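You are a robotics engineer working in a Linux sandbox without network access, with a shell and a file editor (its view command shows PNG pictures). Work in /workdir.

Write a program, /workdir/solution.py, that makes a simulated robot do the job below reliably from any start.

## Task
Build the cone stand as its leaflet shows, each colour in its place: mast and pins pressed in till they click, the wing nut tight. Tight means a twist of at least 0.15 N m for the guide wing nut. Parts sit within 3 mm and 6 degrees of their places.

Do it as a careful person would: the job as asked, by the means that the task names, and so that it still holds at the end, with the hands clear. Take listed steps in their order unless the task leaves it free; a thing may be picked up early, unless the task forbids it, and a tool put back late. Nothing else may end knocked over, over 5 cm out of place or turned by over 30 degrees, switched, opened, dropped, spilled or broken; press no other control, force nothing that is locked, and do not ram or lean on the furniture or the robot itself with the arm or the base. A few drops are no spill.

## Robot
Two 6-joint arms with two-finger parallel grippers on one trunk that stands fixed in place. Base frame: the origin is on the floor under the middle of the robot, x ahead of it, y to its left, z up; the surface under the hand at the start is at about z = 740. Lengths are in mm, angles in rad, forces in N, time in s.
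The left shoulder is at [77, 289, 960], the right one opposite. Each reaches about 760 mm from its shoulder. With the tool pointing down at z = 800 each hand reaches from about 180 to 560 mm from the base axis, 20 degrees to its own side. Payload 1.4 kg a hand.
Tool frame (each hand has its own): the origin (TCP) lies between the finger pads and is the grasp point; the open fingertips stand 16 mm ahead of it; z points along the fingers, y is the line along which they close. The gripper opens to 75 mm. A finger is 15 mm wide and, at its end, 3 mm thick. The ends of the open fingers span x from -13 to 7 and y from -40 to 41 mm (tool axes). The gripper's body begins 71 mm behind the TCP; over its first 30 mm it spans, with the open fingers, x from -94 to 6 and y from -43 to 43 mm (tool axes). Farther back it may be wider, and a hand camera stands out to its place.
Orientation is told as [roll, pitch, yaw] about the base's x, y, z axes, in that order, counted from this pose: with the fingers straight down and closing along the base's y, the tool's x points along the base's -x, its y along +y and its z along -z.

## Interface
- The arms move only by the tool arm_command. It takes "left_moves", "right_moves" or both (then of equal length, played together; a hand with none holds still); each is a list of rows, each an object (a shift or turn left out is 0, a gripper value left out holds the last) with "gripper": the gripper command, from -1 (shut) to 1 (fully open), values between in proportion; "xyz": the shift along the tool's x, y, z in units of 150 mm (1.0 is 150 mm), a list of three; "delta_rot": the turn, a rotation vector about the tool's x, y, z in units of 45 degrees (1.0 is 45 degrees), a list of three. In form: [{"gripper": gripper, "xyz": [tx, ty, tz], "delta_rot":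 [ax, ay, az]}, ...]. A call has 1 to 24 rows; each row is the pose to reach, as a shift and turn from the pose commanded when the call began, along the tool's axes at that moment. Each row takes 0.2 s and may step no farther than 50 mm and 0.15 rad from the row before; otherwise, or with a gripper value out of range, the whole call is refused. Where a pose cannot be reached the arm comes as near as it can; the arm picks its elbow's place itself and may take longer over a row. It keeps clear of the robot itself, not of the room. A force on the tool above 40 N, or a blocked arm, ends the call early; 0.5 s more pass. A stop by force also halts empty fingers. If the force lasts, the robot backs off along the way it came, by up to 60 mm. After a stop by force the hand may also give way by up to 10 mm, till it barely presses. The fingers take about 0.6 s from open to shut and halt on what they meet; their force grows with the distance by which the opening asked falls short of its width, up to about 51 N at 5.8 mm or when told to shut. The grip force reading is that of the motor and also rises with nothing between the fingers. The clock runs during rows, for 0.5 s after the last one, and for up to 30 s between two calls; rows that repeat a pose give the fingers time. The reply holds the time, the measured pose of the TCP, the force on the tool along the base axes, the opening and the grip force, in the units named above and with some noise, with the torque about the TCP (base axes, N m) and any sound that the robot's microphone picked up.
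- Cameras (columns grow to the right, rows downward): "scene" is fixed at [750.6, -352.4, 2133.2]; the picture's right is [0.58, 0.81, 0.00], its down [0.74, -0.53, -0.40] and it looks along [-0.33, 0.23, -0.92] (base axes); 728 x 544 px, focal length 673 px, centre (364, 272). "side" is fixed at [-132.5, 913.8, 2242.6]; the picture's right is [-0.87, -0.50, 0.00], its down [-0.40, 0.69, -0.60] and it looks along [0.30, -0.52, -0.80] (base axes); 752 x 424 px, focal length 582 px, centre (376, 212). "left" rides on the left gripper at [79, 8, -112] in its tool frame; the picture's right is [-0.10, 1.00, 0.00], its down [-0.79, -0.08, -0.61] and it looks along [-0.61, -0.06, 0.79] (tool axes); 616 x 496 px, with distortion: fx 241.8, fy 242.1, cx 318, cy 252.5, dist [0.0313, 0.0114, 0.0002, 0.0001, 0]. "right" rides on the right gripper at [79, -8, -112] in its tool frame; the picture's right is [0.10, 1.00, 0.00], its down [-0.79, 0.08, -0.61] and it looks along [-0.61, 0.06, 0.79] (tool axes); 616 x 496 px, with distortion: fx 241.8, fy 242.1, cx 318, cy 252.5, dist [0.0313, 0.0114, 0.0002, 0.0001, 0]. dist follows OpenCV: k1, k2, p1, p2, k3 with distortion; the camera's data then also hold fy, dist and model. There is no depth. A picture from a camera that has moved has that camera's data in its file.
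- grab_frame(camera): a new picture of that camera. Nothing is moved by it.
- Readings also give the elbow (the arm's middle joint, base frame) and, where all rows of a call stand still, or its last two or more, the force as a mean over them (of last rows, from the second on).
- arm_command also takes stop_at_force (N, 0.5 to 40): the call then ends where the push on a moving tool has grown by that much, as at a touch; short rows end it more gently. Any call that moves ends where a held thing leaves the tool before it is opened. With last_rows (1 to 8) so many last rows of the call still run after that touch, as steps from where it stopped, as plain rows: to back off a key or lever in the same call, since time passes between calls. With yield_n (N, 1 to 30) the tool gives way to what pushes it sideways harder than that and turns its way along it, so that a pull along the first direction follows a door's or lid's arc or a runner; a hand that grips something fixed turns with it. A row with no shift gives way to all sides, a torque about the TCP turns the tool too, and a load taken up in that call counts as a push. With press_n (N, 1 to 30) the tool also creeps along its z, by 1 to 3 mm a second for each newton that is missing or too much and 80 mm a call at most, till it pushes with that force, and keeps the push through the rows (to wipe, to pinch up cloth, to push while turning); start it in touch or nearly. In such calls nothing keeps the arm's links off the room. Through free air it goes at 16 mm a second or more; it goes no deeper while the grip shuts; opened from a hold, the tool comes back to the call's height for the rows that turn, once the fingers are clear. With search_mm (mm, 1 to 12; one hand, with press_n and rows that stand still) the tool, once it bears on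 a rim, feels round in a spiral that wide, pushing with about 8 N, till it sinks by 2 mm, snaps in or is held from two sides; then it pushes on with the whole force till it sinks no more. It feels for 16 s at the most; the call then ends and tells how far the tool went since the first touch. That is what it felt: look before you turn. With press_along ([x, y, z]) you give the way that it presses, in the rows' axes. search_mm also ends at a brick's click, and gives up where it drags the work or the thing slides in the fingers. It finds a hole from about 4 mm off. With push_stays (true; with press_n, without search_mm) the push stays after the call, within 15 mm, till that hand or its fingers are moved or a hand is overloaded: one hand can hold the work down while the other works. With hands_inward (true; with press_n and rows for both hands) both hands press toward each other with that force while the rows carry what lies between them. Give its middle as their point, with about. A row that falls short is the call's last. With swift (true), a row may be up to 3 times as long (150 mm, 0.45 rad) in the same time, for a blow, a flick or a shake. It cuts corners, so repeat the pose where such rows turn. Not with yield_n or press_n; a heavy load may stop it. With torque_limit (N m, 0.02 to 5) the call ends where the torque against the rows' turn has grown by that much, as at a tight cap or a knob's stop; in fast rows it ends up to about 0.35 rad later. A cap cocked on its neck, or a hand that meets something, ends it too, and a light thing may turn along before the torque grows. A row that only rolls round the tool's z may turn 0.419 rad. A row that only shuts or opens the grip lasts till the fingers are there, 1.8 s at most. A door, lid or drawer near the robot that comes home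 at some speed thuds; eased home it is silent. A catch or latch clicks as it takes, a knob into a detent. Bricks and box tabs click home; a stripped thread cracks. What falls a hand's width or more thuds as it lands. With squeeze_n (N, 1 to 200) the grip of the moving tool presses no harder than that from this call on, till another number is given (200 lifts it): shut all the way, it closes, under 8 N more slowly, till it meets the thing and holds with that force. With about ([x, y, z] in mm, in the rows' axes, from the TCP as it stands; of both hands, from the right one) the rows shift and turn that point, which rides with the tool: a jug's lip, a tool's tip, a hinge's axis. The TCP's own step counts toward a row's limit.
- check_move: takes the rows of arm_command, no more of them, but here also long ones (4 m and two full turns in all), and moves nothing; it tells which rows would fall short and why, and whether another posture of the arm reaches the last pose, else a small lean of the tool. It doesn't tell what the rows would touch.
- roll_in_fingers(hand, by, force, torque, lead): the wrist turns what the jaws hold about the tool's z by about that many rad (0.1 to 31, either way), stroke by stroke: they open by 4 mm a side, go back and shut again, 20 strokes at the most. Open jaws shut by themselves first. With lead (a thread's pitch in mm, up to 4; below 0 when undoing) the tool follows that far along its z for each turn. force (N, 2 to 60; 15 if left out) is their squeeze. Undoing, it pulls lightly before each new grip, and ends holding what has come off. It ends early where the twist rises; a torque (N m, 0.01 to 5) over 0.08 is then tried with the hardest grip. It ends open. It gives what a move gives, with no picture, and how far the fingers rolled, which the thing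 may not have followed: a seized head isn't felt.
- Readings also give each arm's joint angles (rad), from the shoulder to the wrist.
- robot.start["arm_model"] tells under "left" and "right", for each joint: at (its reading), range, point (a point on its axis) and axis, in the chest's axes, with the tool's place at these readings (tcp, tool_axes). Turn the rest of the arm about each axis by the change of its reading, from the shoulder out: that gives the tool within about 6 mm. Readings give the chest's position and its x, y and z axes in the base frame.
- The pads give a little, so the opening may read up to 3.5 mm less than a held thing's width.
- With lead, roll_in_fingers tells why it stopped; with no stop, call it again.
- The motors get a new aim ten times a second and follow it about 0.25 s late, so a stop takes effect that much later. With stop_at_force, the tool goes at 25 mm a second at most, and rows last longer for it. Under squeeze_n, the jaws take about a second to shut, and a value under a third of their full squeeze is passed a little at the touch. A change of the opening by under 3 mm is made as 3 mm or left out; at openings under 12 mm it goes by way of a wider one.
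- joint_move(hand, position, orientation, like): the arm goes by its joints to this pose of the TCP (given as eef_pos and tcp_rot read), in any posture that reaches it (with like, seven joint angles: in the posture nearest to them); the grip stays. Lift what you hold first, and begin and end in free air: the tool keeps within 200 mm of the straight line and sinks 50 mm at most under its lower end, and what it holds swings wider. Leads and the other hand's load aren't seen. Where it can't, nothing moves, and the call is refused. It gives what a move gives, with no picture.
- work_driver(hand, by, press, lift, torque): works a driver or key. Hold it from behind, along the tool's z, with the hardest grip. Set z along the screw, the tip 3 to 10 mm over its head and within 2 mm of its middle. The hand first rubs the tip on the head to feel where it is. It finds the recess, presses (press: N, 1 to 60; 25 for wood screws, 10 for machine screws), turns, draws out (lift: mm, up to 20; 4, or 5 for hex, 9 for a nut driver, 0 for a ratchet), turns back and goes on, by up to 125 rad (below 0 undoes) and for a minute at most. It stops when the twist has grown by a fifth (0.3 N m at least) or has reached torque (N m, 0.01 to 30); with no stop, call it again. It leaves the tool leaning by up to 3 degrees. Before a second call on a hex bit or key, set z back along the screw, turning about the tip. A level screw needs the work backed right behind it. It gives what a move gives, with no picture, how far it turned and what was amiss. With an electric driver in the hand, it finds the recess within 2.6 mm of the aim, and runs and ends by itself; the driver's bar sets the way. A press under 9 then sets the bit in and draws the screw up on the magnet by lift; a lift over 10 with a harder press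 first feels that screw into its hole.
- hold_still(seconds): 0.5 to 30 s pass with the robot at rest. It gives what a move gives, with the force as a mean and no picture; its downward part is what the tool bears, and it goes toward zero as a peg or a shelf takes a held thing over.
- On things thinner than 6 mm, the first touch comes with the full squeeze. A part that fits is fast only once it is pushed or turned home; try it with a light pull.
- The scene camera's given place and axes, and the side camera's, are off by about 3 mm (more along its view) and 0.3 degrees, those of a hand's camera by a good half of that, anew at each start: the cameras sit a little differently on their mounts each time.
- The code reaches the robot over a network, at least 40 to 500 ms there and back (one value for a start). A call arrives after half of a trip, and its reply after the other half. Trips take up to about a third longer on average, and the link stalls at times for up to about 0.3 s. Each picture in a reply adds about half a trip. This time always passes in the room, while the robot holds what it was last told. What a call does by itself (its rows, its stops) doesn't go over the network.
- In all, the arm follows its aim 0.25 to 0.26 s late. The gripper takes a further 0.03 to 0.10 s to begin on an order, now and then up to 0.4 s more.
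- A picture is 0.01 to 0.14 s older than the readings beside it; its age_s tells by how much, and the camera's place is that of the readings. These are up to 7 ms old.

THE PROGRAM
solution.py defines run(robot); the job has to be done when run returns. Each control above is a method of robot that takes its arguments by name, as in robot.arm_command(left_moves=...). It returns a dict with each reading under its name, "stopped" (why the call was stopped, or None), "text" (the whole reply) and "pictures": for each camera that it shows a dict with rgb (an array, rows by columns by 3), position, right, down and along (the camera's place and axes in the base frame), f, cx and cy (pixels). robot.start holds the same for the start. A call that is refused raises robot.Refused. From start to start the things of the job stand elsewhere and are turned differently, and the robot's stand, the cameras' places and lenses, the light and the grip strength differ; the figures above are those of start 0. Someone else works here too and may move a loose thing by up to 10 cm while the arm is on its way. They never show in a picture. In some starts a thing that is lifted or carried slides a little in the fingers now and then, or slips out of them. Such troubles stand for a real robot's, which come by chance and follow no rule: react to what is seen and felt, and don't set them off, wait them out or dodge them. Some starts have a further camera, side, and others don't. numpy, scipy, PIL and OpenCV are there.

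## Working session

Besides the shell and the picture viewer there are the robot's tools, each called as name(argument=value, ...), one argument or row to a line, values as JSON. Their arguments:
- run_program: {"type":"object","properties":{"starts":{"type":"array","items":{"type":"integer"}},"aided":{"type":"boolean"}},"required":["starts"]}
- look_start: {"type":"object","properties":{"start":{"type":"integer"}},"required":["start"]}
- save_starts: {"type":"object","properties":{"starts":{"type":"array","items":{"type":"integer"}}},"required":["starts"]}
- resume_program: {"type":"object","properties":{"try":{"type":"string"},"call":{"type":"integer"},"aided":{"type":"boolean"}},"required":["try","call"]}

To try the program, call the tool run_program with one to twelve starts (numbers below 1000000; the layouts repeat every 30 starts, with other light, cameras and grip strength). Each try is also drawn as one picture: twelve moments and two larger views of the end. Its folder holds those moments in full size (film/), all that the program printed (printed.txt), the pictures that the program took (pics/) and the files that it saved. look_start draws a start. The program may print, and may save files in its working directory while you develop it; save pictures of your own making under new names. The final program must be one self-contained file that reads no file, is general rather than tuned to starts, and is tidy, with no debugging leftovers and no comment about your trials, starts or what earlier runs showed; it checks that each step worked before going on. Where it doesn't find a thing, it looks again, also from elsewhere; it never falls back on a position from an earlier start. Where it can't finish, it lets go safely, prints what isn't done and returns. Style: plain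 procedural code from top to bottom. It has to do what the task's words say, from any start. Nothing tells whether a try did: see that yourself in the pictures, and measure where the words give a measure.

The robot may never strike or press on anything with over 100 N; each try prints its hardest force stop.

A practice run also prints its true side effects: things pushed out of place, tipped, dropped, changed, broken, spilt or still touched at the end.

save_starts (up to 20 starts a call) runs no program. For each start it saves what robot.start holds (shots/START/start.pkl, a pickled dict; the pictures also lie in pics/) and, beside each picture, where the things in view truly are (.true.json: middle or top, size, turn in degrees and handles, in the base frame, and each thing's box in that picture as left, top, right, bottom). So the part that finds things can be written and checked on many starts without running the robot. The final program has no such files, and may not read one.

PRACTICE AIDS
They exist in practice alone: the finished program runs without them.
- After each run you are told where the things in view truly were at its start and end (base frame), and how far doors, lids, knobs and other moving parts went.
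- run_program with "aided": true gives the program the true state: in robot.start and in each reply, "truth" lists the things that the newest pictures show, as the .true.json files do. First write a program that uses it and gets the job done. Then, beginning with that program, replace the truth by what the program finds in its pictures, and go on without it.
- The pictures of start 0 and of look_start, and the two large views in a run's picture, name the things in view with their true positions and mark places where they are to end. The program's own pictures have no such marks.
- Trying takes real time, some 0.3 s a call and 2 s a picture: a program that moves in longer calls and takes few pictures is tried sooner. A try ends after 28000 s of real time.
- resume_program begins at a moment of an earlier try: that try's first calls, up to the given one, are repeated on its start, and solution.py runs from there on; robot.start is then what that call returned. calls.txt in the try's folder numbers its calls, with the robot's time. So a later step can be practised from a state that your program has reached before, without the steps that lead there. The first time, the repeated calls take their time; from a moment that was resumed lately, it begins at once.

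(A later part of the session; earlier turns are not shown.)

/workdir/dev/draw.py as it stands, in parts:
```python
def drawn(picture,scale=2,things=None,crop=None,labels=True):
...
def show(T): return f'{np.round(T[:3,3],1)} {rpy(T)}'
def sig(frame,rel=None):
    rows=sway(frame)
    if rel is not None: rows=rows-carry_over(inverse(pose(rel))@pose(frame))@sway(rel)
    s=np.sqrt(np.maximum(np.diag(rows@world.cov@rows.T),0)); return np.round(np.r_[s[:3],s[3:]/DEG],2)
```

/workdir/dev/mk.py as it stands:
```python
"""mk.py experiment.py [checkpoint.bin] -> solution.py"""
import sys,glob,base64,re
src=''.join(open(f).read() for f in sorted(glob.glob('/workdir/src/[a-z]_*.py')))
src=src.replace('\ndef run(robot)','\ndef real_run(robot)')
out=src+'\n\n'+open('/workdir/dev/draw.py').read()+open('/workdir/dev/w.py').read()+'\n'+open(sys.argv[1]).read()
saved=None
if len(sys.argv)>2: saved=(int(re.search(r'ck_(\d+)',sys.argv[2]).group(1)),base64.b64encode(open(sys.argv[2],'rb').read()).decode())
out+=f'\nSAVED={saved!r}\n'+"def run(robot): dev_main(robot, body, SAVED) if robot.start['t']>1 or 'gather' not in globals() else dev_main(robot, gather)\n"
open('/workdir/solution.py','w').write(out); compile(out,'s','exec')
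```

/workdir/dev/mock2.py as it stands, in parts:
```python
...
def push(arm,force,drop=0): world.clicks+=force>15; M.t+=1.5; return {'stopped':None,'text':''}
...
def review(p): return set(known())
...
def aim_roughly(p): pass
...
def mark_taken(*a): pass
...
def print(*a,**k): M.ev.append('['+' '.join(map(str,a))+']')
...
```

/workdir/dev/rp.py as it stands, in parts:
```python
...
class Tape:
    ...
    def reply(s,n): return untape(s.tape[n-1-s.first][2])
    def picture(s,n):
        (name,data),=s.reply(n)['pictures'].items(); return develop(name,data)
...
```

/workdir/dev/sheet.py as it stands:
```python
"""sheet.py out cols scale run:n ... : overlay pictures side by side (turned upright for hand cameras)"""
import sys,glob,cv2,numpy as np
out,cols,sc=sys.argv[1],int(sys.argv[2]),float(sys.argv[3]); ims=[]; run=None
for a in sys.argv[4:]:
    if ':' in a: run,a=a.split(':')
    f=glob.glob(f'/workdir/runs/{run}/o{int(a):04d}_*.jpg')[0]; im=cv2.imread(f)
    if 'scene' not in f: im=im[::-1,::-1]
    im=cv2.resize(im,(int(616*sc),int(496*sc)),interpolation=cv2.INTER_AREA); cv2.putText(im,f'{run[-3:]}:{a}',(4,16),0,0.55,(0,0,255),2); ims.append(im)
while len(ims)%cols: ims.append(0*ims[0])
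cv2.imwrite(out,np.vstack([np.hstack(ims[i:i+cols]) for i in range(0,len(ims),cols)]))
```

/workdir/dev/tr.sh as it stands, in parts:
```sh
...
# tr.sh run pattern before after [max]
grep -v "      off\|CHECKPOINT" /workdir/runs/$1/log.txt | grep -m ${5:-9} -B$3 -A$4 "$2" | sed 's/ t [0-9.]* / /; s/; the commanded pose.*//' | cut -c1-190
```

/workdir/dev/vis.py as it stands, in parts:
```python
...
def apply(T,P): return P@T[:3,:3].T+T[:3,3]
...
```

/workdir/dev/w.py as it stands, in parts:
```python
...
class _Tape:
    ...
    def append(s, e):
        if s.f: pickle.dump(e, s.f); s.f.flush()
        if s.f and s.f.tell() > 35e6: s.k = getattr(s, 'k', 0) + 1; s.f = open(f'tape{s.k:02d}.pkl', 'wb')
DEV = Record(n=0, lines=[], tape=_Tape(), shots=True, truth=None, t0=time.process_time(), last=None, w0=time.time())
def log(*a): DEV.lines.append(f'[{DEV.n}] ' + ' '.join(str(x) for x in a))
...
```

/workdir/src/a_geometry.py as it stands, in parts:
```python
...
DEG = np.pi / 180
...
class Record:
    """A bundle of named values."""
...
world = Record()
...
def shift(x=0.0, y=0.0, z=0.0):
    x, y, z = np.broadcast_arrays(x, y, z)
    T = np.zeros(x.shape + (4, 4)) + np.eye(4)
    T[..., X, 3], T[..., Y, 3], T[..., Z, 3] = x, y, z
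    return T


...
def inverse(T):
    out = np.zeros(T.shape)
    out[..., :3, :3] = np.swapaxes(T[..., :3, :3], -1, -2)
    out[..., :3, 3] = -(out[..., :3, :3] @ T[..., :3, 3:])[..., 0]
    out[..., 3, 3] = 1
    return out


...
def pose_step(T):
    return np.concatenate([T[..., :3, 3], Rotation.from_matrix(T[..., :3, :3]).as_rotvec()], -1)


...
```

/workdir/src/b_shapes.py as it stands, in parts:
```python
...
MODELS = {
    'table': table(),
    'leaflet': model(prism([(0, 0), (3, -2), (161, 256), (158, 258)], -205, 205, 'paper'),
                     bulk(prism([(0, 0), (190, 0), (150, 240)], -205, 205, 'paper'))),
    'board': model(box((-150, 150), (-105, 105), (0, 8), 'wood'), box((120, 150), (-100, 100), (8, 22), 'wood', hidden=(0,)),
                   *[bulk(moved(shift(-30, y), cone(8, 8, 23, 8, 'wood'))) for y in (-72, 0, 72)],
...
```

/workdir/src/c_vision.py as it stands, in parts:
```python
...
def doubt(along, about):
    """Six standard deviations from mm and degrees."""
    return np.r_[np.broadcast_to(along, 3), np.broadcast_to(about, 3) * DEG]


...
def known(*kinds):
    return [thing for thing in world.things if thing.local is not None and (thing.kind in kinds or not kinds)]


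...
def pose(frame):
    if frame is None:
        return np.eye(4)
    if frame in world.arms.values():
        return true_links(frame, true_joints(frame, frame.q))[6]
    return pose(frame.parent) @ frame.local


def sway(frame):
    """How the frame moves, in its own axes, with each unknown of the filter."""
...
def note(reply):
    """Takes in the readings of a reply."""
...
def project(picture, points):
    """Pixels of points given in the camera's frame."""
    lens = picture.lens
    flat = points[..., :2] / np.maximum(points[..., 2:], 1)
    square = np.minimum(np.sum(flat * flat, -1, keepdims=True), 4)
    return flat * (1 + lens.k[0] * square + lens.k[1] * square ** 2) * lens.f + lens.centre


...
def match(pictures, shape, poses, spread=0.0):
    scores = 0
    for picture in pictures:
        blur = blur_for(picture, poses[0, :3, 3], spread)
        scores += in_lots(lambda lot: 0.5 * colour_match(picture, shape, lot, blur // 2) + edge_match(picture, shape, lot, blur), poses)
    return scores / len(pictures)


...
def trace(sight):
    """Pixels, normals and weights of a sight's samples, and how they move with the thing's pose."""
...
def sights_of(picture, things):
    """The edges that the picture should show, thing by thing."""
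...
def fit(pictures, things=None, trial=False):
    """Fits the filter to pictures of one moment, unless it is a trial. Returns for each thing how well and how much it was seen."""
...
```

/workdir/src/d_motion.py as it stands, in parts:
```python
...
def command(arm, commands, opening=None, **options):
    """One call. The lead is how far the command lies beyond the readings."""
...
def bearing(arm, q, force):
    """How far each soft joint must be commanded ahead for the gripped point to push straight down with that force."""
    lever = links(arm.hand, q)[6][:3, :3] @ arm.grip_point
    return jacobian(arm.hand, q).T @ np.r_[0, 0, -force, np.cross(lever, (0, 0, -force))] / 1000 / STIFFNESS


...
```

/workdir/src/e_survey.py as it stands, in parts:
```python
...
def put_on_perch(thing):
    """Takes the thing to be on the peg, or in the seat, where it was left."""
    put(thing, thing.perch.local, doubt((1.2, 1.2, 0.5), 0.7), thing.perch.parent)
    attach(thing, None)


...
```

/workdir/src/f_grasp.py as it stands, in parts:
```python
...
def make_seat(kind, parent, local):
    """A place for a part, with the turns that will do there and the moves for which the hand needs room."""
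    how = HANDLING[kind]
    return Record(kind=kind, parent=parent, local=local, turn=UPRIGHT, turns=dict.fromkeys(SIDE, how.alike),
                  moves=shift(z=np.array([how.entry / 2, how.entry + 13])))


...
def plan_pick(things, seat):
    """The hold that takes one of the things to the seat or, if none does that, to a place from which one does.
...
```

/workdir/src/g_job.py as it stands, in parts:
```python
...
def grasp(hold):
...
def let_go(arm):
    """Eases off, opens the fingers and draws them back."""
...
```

```bash
cd /workdir; cat > dev/x40.py <<'EOF'
def quick(arm, force, **k):
    goal = arm.q + bearing(arm, arm.q, force)
    log('QUICK', force, 'lead', (goal-arm.q))
    return command(arm, goal[None], **k)
def body(robot):
    thing, = known('mast')
    seat = make_seat('mast', world.base, shift(75,0,11))
    thing.perch = Record(parent=seat.parent, local=shift(z=5) @ seat.local)
    put_on_perch(thing)
    arm = grasp(plan_pick([thing], seat))
    c = world.clicks
    for f in (13, 17, 21): push(arm, f)
    for f in (24, 27, 30, 33):
        if world.clicks > c or quick(arm, f)['stopped']: break
    log('clicks', world.clicks - c)
    if world.clicks == c:
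        push(arm, 0); push(arm, 13); push(arm, 20)
        quick(arm, 31)
        log('clicks', world.clicks - c)
    let_go(arm)
    print(world.clicks - c)
EOF
python3 dev/mk.py dev/x40.py runs/039_start94/ck_0066.bin; grep -h "left the fingers" runs/0[23]*/log.txt | wc -l; for r in runs/0[23]*; do grep -H "TROUBLE.*left the fingers" $r/log.txt 2>/dev/null; done
```

```text
13
runs/032_start36/log.txt:[539] TROUBLE the pad has left the fingers
runs/032_start39/log.txt:[549] TROUBLE the pad has left the fingers
runs/032_start39/log.txt:[715] TROUBLE the pad has left the fingers
runs/032_start39/log.txt:[797] TROUBLE the pad has left the fingers
runs/034_start22/log.txt:[41] TROUBLE the mast has left the fingers
runs/036_start67/log.txt:[783] TROUBLE the nut has left the fingers
runs/036_start82/log.txt:[204] TROUBLE the collar has left the fingers
runs/039_start102/log.txt:[681] TROUBLE the blue has left the fingers
runs/039_start102/log.txt:[696] TROUBLE the white has left the fingers
runs/039_start106/log.txt:[678] TROUBLE the washer has left the fingers
runs/039_start106/log.txt:[700] TROUBLE the washer has left the fingers
runs/039_start106/log.txt:[752] TROUBLE the washer has left the fingers
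runs/039_start111/log.txt:[555] TROUBLE the gold has left the fingers
```

resume_program(
  try="039_start94",
  call=66,
)

```text
start 94: the program ran to its end; ended at 200 s after 18 calls; force stops 0; side effects: none; picture: runs/040_start94/film.png
truly, at the start (base frame, mm): stand base middle [579.0, -135.0, 762.0], turned -89.0 degrees; cone dish middle [378.0, 108.0, 748.0], turned -111.0 degrees; felt pad middle [460.0, -344.0, 760.0], turned -179.0 degrees; cone holder middle [342.0, -365.0, 773.0], turned 98.0 degrees; topstitch cone middle [526.0, 200.0, 798.0], turned -38.0 degrees; cone dish middle [518.0, 87.0, 748.0], turned -179.0 degrees; felt pad middle [461.0, -416.0, 760.0], turned -179.0 degrees; cone holder middle [528.0, -400.0, 773.0], turned 3.0 degrees; topstitch cone middle [699.0, 236.0, 798.0], turned -16.0 degrees; cone dish middle [630.0, 90.0, 748.0], turned 175.0 degrees; felt pad middle [463.0, -488.0, 760.0], turned -179.0 degrees; cone holder middle [505.0, -570.0, 765.0], turned -155.0 degrees; topstitch cone middle [337.0, 242.0, 798.0], turned -15.0 degrees; mast collar middle [391.0, -300.0, 752.0], turned 50.0 degrees; thread guide middle [430.0, -144.0, 758.0], turned -93.0 degrees; brass washer middle [381.0, -417.0, 758.0], turned -179.0 degrees
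truly, at the end (base frame, mm): stand base middle [579.0, -135.0, 762.0], turned -89.0 degrees; cone dish middle [378.0, 108.0, 748.0], turned -111.0 degrees; felt pad middle [460.0, -344.0, 760.0], turned -179.0 degrees; cone holder middle [342.0, -365.0, 773.0], turned 98.0 degrees; topstitch cone middle [526.0, 200.0, 798.0], turned -38.0 degrees; cone dish middle [518.0, 87.0, 748.0], turned -179.0 degrees; felt pad middle [461.0, -416.0, 760.0], turned -179.0 degrees; cone holder middle [528.0, -400.0, 773.0], turned 3.0 degrees; topstitch cone middle [699.0, 236.0, 798.0], turned -16.0 degrees; cone dish middle [630.0, 90.0, 748.0], turned 175.0 degrees; felt pad middle [463.0, -488.0, 760.0], turned -179.0 degrees; cone holder middle [505.0, -570.0, 765.0], turned -155.0 degrees; topstitch cone middle [337.0, 242.0, 798.0], turned -15.0 degrees; mast collar middle [391.0, -300.0, 752.0], turned 50.0 degrees; thread guide middle [430.0, -144.0, 758.0], turned -93.0 degrees; brass washer middle [381.0, -417.0, 758.0], turned -179.0 degrees
0
```

```bash
cd /workdir; sed -n 9,40p runs/040_start94/log.txt | cut -c1-260
```

```text
[72]     r 2  t 172.9 [619.6, -128.0, 928.0] F [-1.3, -0.1, -0.7] M [0.02, 0.05, -0.01] w 28.4 0.0
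[72]       off [ 0.25 -0.04 -1.38]
[72] off [ 1. -0.  1.] [-0.4  0.1 -0.1]
[73]     r 1 {'squeeze_n': 200} t 174.2 [620.3, -127.6, 928.7] F [-6.0, -2.1, -0.1] M [0.04, -0.06, 0.0] w 9.5 50.9
[74]     r 14  t 178.0 [617.2, -125.1, 920.8] F [-0.8, 0.3, 9.9] M [0.06, -0.34, 0.04] w 9.5 50.9
[75]     r 6  t 180.2 [616.1, -123.3, 918.0] F [-0.3, -0.9, 14.5] M [0.04, -0.21, 0.05] w 9.5 50.6
[76]     r 6  t 182.4 [614.2, -122.5, 913.1] F [-0.2, -1.2, 18.1] M [0.02, -0.29, 0.04] w 9.5 51.1
[76] QUICK 24 lead [ 0.    0.17  0.12  0.42 -0.05 -0.  ]
[77]     r 1  t 184.0 [618.8, -124.5, 927.1] F [-5.7, -3.1, 5.5] M [-0.2, 0.4, -0.07] w 9.5 50.9 stopped in row 1 (right hand): the arm was blocked; the commanded pose is now the measured one
[77] clicks 0
[78]     r 3  t 185.6 [618.8, -124.4, 927.6] F [-8.3, -3.4, 2.3] M [-0.08, 0.02, -0.07] w 9.5 51.1
[79]     r 14  t 189.4 [616.2, -122.0, 919.4] F [-0.4, -1.2, 13.8] M [0.0, -0.04, -0.05] w 9.5 50.4
[80]     r 9  t 192.1 [613.8, -120.9, 912.2] F [1.3, -0.3, 21.3] M [-0.03, -0.21, -0.08] w 9.5 50.9
[80] QUICK 31 lead [ 0.    0.22  0.16  0.55 -0.06 -0.  ]
[81]     r 4  t 194.2 [616.3, -124.9, 923.2] F [-10.6, -4.0, 7.0] M [-0.22, 0.61, -0.03] w 9.7 50.8 stopped in row 4 (right hand): the arm was blocked; the commanded pose is now the measured one
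[81] clicks 0
[82]     r 3  t 195.9 [618.7, -123.9, 926.7] F [-10.0, -4.0, 2.6] M [-0.04, -0.46, -0.15] w 9.5 50.7
[83]     r 1  t 197.6 [615.0, -121.9, 911.8] F [-5.5, -2.6, 1.8] M [-0.03, -0.13, -0.06] w 18.4 0.1
[84]     r 7  t 200.0 [580.7, -115.7, 917.5] F [5.1, 2.0, -0.7] M [0.0, -0.06, 0.04] w 18.4 0.0
[84] CHECKPOINT end cpu 1 wall 245 MB 128
```

View /workdir/runs/040_start94/o0068_right.jpg

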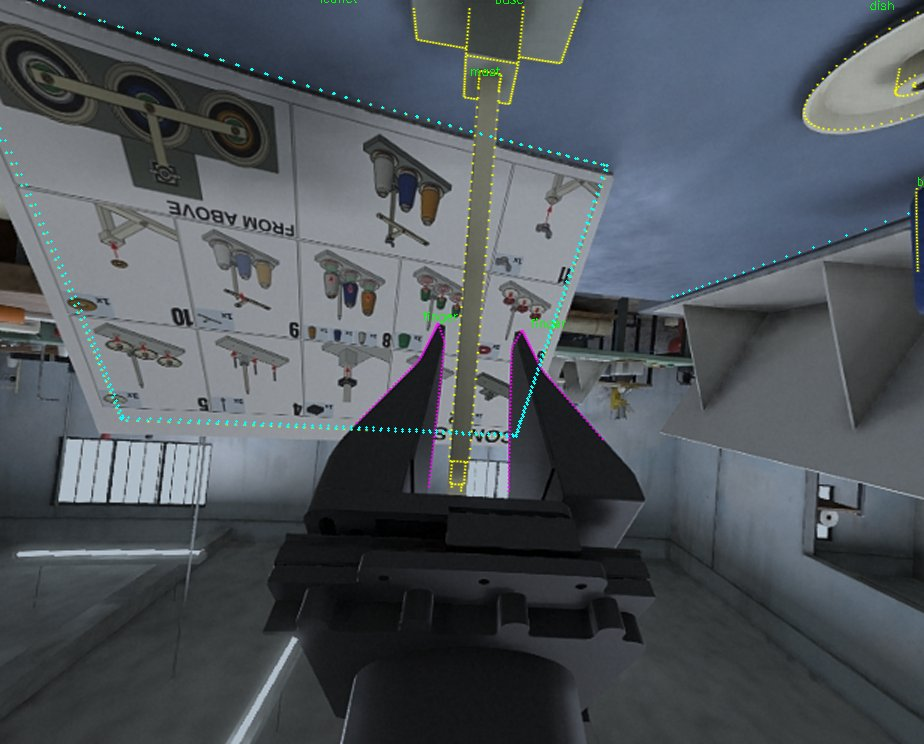

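```bash
cd /workdir; cat > /tmp/a.py <<'EOF'
import sys; sys.path.insert(0,'/workdir/dev'); import rp
for ckn, pics in ((66,(68,70)),(80,(82,84)),(94,(97,99))):
  t=ck(f'/workdir/runs/039_start94/ck_{ckn:04d}.bin')
  mast,=known('mast')
  for n in pics:
    note(t.reply(n-1)); p=t.picture(n); fit([p]); mark_taken(p,())
    z0=(inverse(pose(world.base))@pose(mast))[Z,3]
    dz=np.arange(-15,15.1,0.5)
    sc=match([p],MODELS['mast ends'],pose(mast)@shift(z=dz))
    print(n,'z now %.1f best %.1f score %.2f'%(z0,z0+dz[sc.argmax()],sc.max()), show(inverse(pose(world.base))@pose(mast)))
    c=project(p,apply(inverse(p.pose)@pose(mast),np.array([[0,0,220.]])))[0].astype(int)
    im=np.clip(p.rgb,0,255).astype(np.uint8)[max(c[1]-40,0):c[1]+40,max(c[0]-30,0):c[0]+30,::-1]
    if im.size: cv2.imwrite(f'/tmp/m{n}.png',cv2.resize(im,None,fx=6,fy=6,interpolation=cv2.INTER_CUBIC))
EOF
OMP_NUM_THREADS=1 python3 /tmp/a.py; for r in runs/039*; do echo $r; awk '/STEP mast/{f=1} /STEP collar/{f=0} f' $r/log.txt | grep -m1 -B4 "snap" | sed 's/ t [0-9.]* / /' | cut -c1-130| tail -3; done
```

```text
68 z now 19.1 best 31.6 score 0.22 [77.9  0.  19.1] [-0.4 -0.3 -0.4]
70 z now 19.2 best 7.2 score 0.08 [77.8 -0.1 19.2] [-0.4 -0.  -0.3]
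82 z now 11.3 best 9.8 score 0.20 [73.3 -0.3 11.3] [ 0.   0.4 -3.6]
84 z now 11.5 best 2.0 score 0.08 [73.2 -0.7 11.5] [-0.1  0.8 -4.1]
97 z now 16.0 best 31.0 score 0.03 [74.9  0.  16. ] [ 0.2 -0.1  0. ]
99 z now 16.0 best 7.0 score -0.02 [75. -0. 16.] [0.2 0.1 0. ]
runs/039_start101
[51]     l 8  [473.2, 90.7, 840.2] F [-0.1, 0.5, 10.5] M [-0.04, -0.18, -0.03] w 9.4 53.0 head pan, tilt: [0.154, 1.096]
[52]     l 5  [472.7, 91.2, 838.8] F [-0.3, 1.0, 16.1] M [-0.02, -0.14, -0.08] w 9.4 53.2 head pan, tilt: [0.154, 1.096]
[53]     l 4  [471.3, 90.8, 836.7] F [-3.0, 0.2, 19.5] M [-0.03, -0.29, 0.12] w 9.4 53.3 head pan, tilt: [0.154, 1.096] heard: sna
runs/039_start102
[53]     r 14  [609.7, -108.4, 906.6] F [2.2, 1.3, 9.5] M [0.05, -0.25, 0.05] w 9.3 50.8
[54]     r 7  [608.7, -108.4, 899.3] F [2.2, -0.4, 13.7] M [0.15, -0.24, -0.04] w 9.3 50.6
[55]     r 6  [610.5, -107.6, 895.7] F [5.7, 2.0, 19.1] M [-0.08, 0.04, -0.1] w 9.3 50.8 heard: snap
runs/039_start103
[50]     l 11  [568.3, -34.6, 844.6] F [2.8, -0.7, 9.8] M [-0.12, 0.01, -0.01] w 9.2 59.0
[51]     l 6  [567.7, -34.8, 841.7] F [1.0, -2.3, 13.7] M [-0.23, 0.02, -0.01] w 9.2 59.0
[52]     l 5  [567.0, -35.1, 838.1] F [-1.0, 0.9, 18.9] M [-0.42, -0.07, 0.01] w 9.2 59.3 heard: snap
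runs/039_start105
[73]     l 10  [474.2, -107.2, 899.1] F [1.1, 1.6, 9.7] M [-0.17, -0.07, 0.06] w 9.2 55.3
[74]     l 5  [474.0, -108.3, 896.9] F [-1.0, 2.8, 15.5] M [-0.12, -0.11, -0.06] w 9.2 54.8
[75]     l 5  [474.0, -106.5, 893.5] F [-1.1, 2.8, 17.5] M [-0.25, -0.27, -0.32] w 9.4 55.0 heard: snap
runs/039_start106
[61]    sink [-1.39 -0.92  3.19]
[62]     l 13  [524.6, 61.2, 830.5] F [2.2, -0.2, 9.7] M [-0.03, -0.03, -0.02] w 9.4 58.2
[63]     l 6  [524.7, 61.4, 827.5] F [1.8, -0.2, 13.5] M [-0.01, -0.18, 0.01] w 9.4 58.0 heard: snap
runs/039_start109
[55]    sink [0.02 2.57 2.14]
[56]     l 11  [526.0, -59.1, 845.3] F [-1.3, 0.1, 10.5] M [-0.18, -0.04, -0.02] w 9.3 57.4
[57]     l 6  [525.3, -59.3, 842.5] F [0.4, 0.8, 15.1] M [-0.04, -0.05, -0.01] w 9.3 56.6 heard: snap
runs/039_start111
[60]     l 13  [570.1, 121.6, 838.2] F [2.0, -0.4, 9.2] M [-0.04, -0.15, -0.05] w 9.3 52.9
[61]     l 6  [569.2, 121.6, 835.8] F [1.4, -0.2, 14.3] M [0.0, -0.24, -0.02] w 9.3 53.3
[62]     l 6  [568.6, 122.4, 831.8] F [1.4, -0.2, 17.5] M [-0.11, -0.36, -0.14] w 9.3 52.7 heard: snap
runs/039_start114
[87]     l 13  [301.6, 397.6, 1135.8] F [1.2, 0.4, 3.7] M [-0.03, 0.1, -0.01] w 75.0 0.2
[88]     r 11  [526.3, -106.0, 907.2] F [0.5, -0.8, 9.6] M [0.08, -0.31, 0.02] w 9.3 49.9
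[89]     r 6  [527.6, -104.4, 904.6] F [2.7, 1.2, 13.4] M [-0.17, 0.04, -0.08] w 9.3 49.8 heard: snap
runs/039_start117
[76]     l 11  [459.9, -101.3, 912.4] F [-0.2, -0.5, 9.7] M [-0.15, -0.03, 0.06] w 9.3 50.8
[77]     l 6  [458.2, -102.7, 909.1] F [1.0, -1.4, 14.6] M [-0.04, -0.1, 0.09] w 9.3 51.0
[78]     l 5  [458.6, -102.1, 904.4] F [0.8, 1.0, 19.7] M [-0.12, -0.11, -0.03] w 9.3 50.6 heard: snap
runs/039_start119
[57]    sink [-5.16  0.55  4.86]
[58]     r 13  [564.6, -114.7, 909.8] F [1.0, 0.4, 9.7] M [0.04, -0.1, -0.05] w 9.4 55.2
[59]     r 6  [566.4, -114.3, 904.7] F [3.9, 1.1, 13.4] M [-0.04, 0.1, -0.07] w 9.4 55.1 heard: snap
runs/039_start94
runs/039_start99
[50]    sink [-3.12 -1.18  3.62]
[51]     l 12  [533.0, 22.7, 875.5] F [1.6, 1.2, 11.7] M [0.03, -0.07, 0.01] w 9.1 56.9
[52]     l 6  [533.9, 23.7, 870.0] F [2.5, 0.7, 16.6] M [0.06, 0.02, -0.04] w 9.1 56.9 heard: snap
```

```bash
cd /workdir; cat > /tmp/a.py <<'EOF'
import sys; sys.path.insert(0,'/workdir/dev'); import rp
t=Tape('/workdir/runs/039_start94')
for n in range(54,66): 
    r=t.reply(n); print(n,[l for l in r['text'].split('\n') if 'heard' in l or 'stop' in l])
ims=[]
for n in (45,49,68,70,82,84):
    ims.append(t.reply(n)['pictures']['right']['rgb'][:380,230:400,::-1])
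cv2.imwrite('/tmp/m.png',cv2.resize(np.hstack(ims),None,fx=1.8,fy=1.8,interpolation=cv2.INTER_CUBIC))
EOF
OMP_NUM_THREADS=1 python3 /tmp/a.py
```

```text
54 []
55 []
56 []
57 []
58 []
59 []
60 []
61 []
62 []
63 ['stops so far: 1', 'stopped in row 6 (right hand): the arm was blocked; the commanded pose is now the measured one']
64 ['stops so far: 1']
65 ['stops so far: 1']
```

View /tmp/m.png

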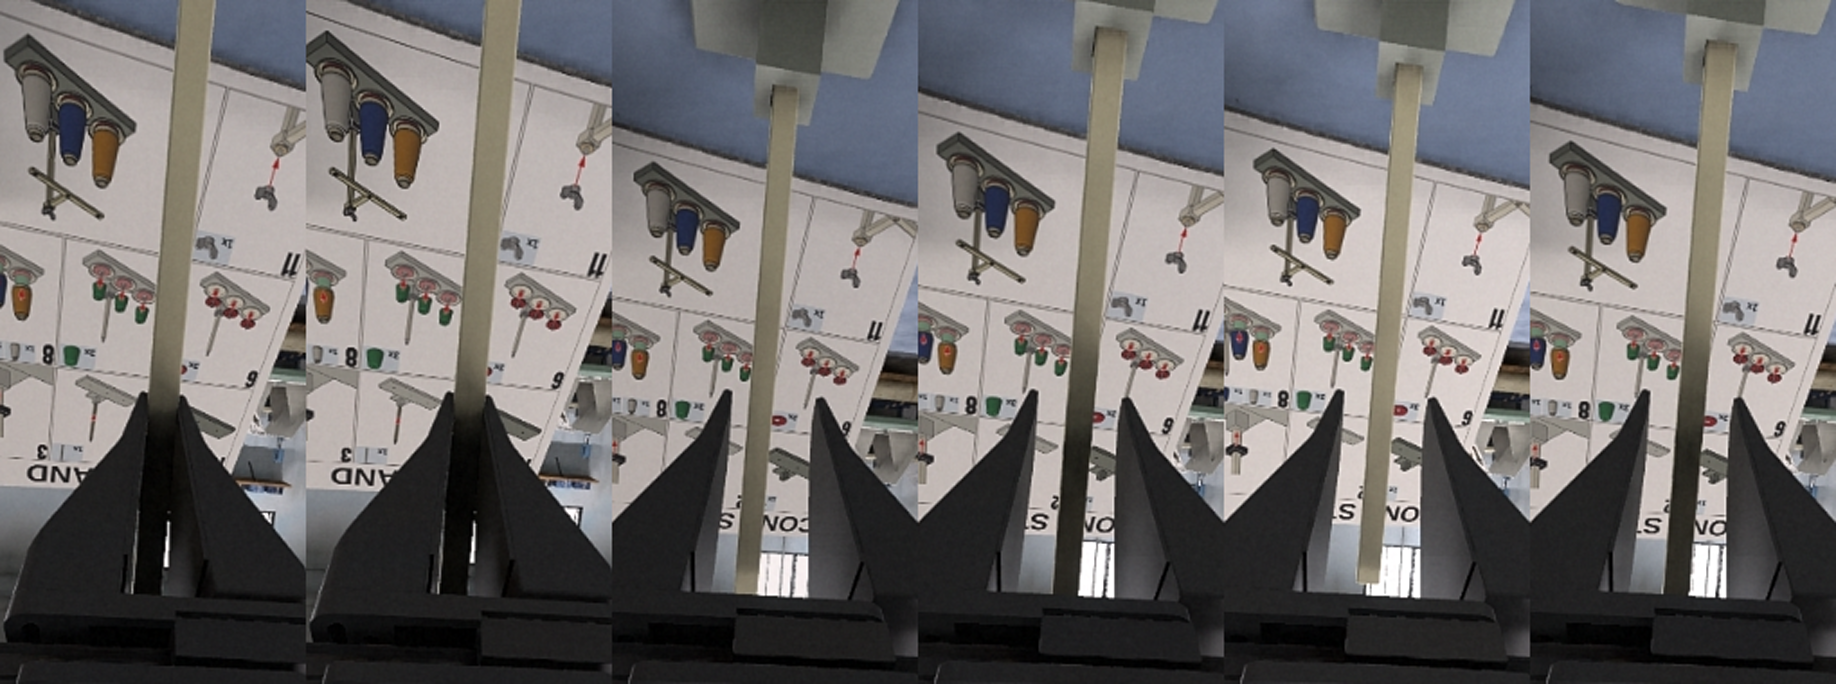

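```bash
cd /workdir; for r in runs/039* runs/036*; do echo $r $(awk '/PLAN mast/{exit} /ENDS/' $r/log.txt); done; sed -n 1,55p runs/039_start94/log.txt | grep -v "\]     [lr] " | cut -c1-200; python3 dev/sheet.py /tmp/s.png 2 0.8 039_start94:23 25 27 29
```

```text
runs/039_start101 [24] ENDS 0.33@0 0.13@0
runs/039_start102 [29] ENDS 0.51@0 0.31@0
runs/039_start103 [27] ENDS 0.31@-1 0.15@-63
runs/039_start105 [31] ENDS 0.40@0 0.21@-68
runs/039_start106 [25] ENDS 0.31@46 0.13@-67 [31] ENDS 0.34@0 0.19@0
runs/039_start109 [26] ENDS 0.41@0 0.22@0
runs/039_start111 [24] ENDS 0.31@20 0.43@-20 [29] ENDS 0.35@0 0.19@0
runs/039_start114 [28] ENDS 0.51@0 0.24@0
runs/039_start117 [26] ENDS 0.20@57 0.29@-63 [32] ENDS 0.31@42 0.26@68 [39] ENDS 0.41@0 0.25@0
runs/039_start119 [25] ENDS 0.20@22 0.42@-21 [31] ENDS 0.33@0 0.16@0
runs/039_start94 [25] ENDS 0.40@16 0.27@-34 [29] ENDS 0.35@1 0.40@-10 [33] ENDS 0.38@10 0.44@-10
runs/039_start99 [26] ENDS 0.45@0 0.22@0
runs/036_start62 [25] ENDS 0.34@29 0.16@-29 [31] ENDS 0.38@0 0.21@0
runs/036_start63 [25] ENDS 0.39@0 0.18@0
runs/036_start67 [26] ENDS 0.52@0 0.34@-68
runs/036_start69 [26] ENDS 0.53@0 0.31@63
runs/036_start82 [24] ENDS 0.29@21 0.37@-21 [29] ENDS 0.36@0 0.18@0
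[4]   fit scene base:0.89/271
[4]   fit scene 
[4]   fit scene 
[4]   fit scene boar:0.85/272
[4]   fit scene rack:0.74/309
[4]   fit scene mast:0.82/121
[4]   fit scene guid:0.89/276
[4]   fit scene hold:0.85/46
[4]   fit scene hold:0.86/62
[4]   fit scene hold:0.83/57
[4]   fit scene dish:0.90/94
[4]   fit scene dish:0.89/92
[4]   fit scene dish:0.89/90
[4]   fit scene gold:0.79/133
[4]   fit scene blue:0.81/130
[4]   fit scene whit:0.79/138
[4]   fit scene coll:0.87/55
[7]   fit left wash:0.25/8
[9]   fit left 
[11]   fit left mast:0.43/71 whit:0.10/152
[16]   fit right 
[18]   fit right 
[20]   fit right dish:0.40/8
[20] CHECKPOINT survey cpu 23 wall 141 MB 256
[20] STEP mast
[21]   fit scene 
[23]   fit right rack:0.38/280 dish:0.49/22 coll:0.50/152
[25]   fit right rack:0.11/9 mast:0.16/59 guid:0.04/22 dish:0.06/100 dish:0.05/20 whit:0.41/192
[25] ENDS 0.40@16 0.27@-34
[27]   fit right base:0.03/121 guid:0.47/360 dish:0.00/14 gold:0.48/44
[29]   fit right mast:0.08/57 dish:0.15/105 dish:0.01/20 whit:0.48/189
[29] ENDS 0.35@1 0.40@-10
[31]   fit right dish:0.17/113 dish:0.02/23 gold:0.00/11 whit:0.50/178
[33]   fit right guid:0.52/324
[33] ENDS 0.38@10 0.44@-10
[33] PLAN mast right 36 2.0 [346.6 -94.6 762.9] [179.9 -29.9 -93.3]
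```

View /tmp/s.png

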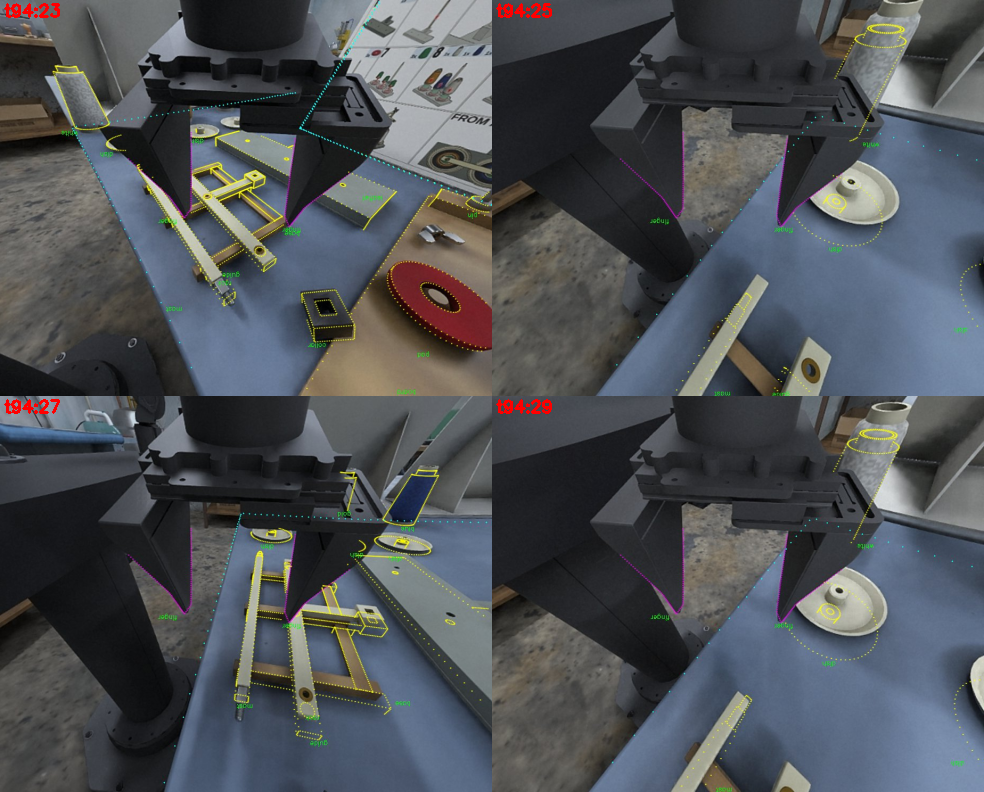

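```bash
cd /workdir; cat dev/draw.py; cat > /tmp/a.py <<'EOF'
import sys; sys.path.insert(0,'/workdir/dev'); import rp
t=ck('/workdir/runs/039_start94/ck_0020.bin')
arm=world.arms['right']
print(arm.errors/DEG)
ims=[]
for n in (23,25,27):
    note(t.reply(n-1)); p=t.picture(n)
    rows=sway(p.camera); print(n,'q',arm.q/DEG,'sig',np.sqrt(np.diag(rows@world.cov@rows.T))/doubt(1,1), 'rel base', sig(p.camera,world.base))
    before=p.pose.copy(); p.sights=sights_of(p,known()); [trace(s) for s in p.sights]; [setattr(s,'trusted',True) for s in p.sights]; ims.append(drawn(p,1))
    aim_roughly(p); print(' aim',pose_step(inverse(before)@p.pose)/doubt(1,1))
    DEV.keep=1; review([p]); print(' fit',pose_step(inverse(before)@p.pose)/doubt(1,1)); ims.append(drawn(p,1)); out()
    print(arm.errors[:2]/DEG)
cv2.imwrite('/tmp/m.png',np.vstack([np.hstack(ims[::2]),np.hstack(ims[1::2])]))
EOF
OMP_NUM_THREADS=1 python3 /tmp/a.py
```

```text
def drawn(picture,scale=2,things=None,crop=None,labels=True):
    im=np.clip(picture.rgb[...,::-1],0,255).astype(np.uint8)
    im=cv2.resize(im,None,fx=scale,fy=scale,interpolation=cv2.INTER_CUBIC)
    picture.pose_now=picture.pose
    for sight in sights_of(picture,known() if things is None else things):
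        px=project(picture,apply(sight.view,sight.samples[:,:3]))
        px=(px+0.5)*scale-0.5
        for p in px: cv2.circle(im,(int(p[0]*16),int(p[1]*16)),8 if scale<3 else 12,(0,255,255) if sight.thing.kind!='finger' else (255,0,255),-1,cv2.LINE_AA,4)
        if labels: cv2.putText(im,sight.thing.kind,(int(px[:,0].mean()),int(px[:,1].min())-3),0,0.4,(0,255,0),1)
    for t in known('table','leaflet'):
        v=inverse(picture.pose)@pose(t); p=apply(v,t.model.edges[:,:3]); p=p[p[:,2]>30]
        for p in (project(picture,p)+0.5)*scale-0.5: cv2.circle(im,(int(p[0]),int(p[1])),1,(255,255,0),-1)
    return im
def rpy(T): return np.round(Rotation.from_matrix(T[:3,:3]).as_euler('xyz')/DEG,1)
def show(T): return f'{np.round(T[:3,3],1)} {rpy(T)}'
def sig(frame,rel=None):
    rows=sway(frame)
    if rel is not None: rows=rows-carry_over(inverse(pose(rel))@pose(frame))@sway(rel)
    s=np.sqrt(np.maximum(np.diag(rows@world.cov@rows.T),0)); return np.round(np.r_[s[:3],s[3:]/DEG],2)
[[-0.7   1.55 -2.15  6.19  1.21  0.62]
 [ 0.   -0.06 -0.12  0.6   1.18  0.  ]
 [ 0.16  0.09 -0.02  0.09  0.11  0.04]
 [ 0.    0.02 -0.01 -0.04 -0.01  0.01]]
23 q [ 15.44  13.16 128.26  19.86  82.41 -31.36] sig [2.99 1.83 2.33 0.18 0.25 0.21] rel base [0.92 1.07 0.82 0.21 0.2  0.18]
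 aim [0. 0. 0. 0. 0. 0.]
 fit [ 0.22 -0.16 -2.17  0.3  -0.32 -0.18]
[20]   fit right rack:0.38/267 dish:0.52/21 coll:0.50/151
[[-0.42  1.85 -1.08  4.9   1.48  0.98]
 [ 0.   -0.04 -0.02  0.73  1.29  0.  ]]
25 q [ 59.07  39.45  94.03  42.88  89.   -63.45] sig [3.26 3.02 3.11 0.42 0.32 0.33] rel base [2.35 1.82 2.48 0.43 0.3  0.3 ]
 aim [ 0.  0. -0.  0.  0.  0.]
 fit [2.47 0.67 3.14 0.01 0.   0.03]
[20]   fit right rack:0.38/9 mast:0.12/59 guid:0.12/21 dish:0.09/101 dish:0.02/19 whit:0.42/192
[[-0.23  2.14 -1.59  5.03  1.23  1.29]
 [ 0.   -0.04 -0.01  0.81  1.21  0.  ]]
27 q [ 22.07  10.14 132.11  26.7   75.71 -69.81] sig [2.87 1.89 2.37 0.16 0.25 0.23] rel base [0.83 0.99 0.79 0.19 0.2  0.21]
 aim [-0.  0.  0.  0.  0.  0.]
 fit [ 0.72 -0.53 -0.14 -0.03 -0.22  0.04]
[20]   fit right base:0.03/120 guid:0.48/359 dish:0.00/14 gold:0.47/44
[[-0.22  2.   -1.34  4.82  1.03  1.32]
 [ 0.   -0.04 -0.03  0.87  1.36  0.  ]]
```

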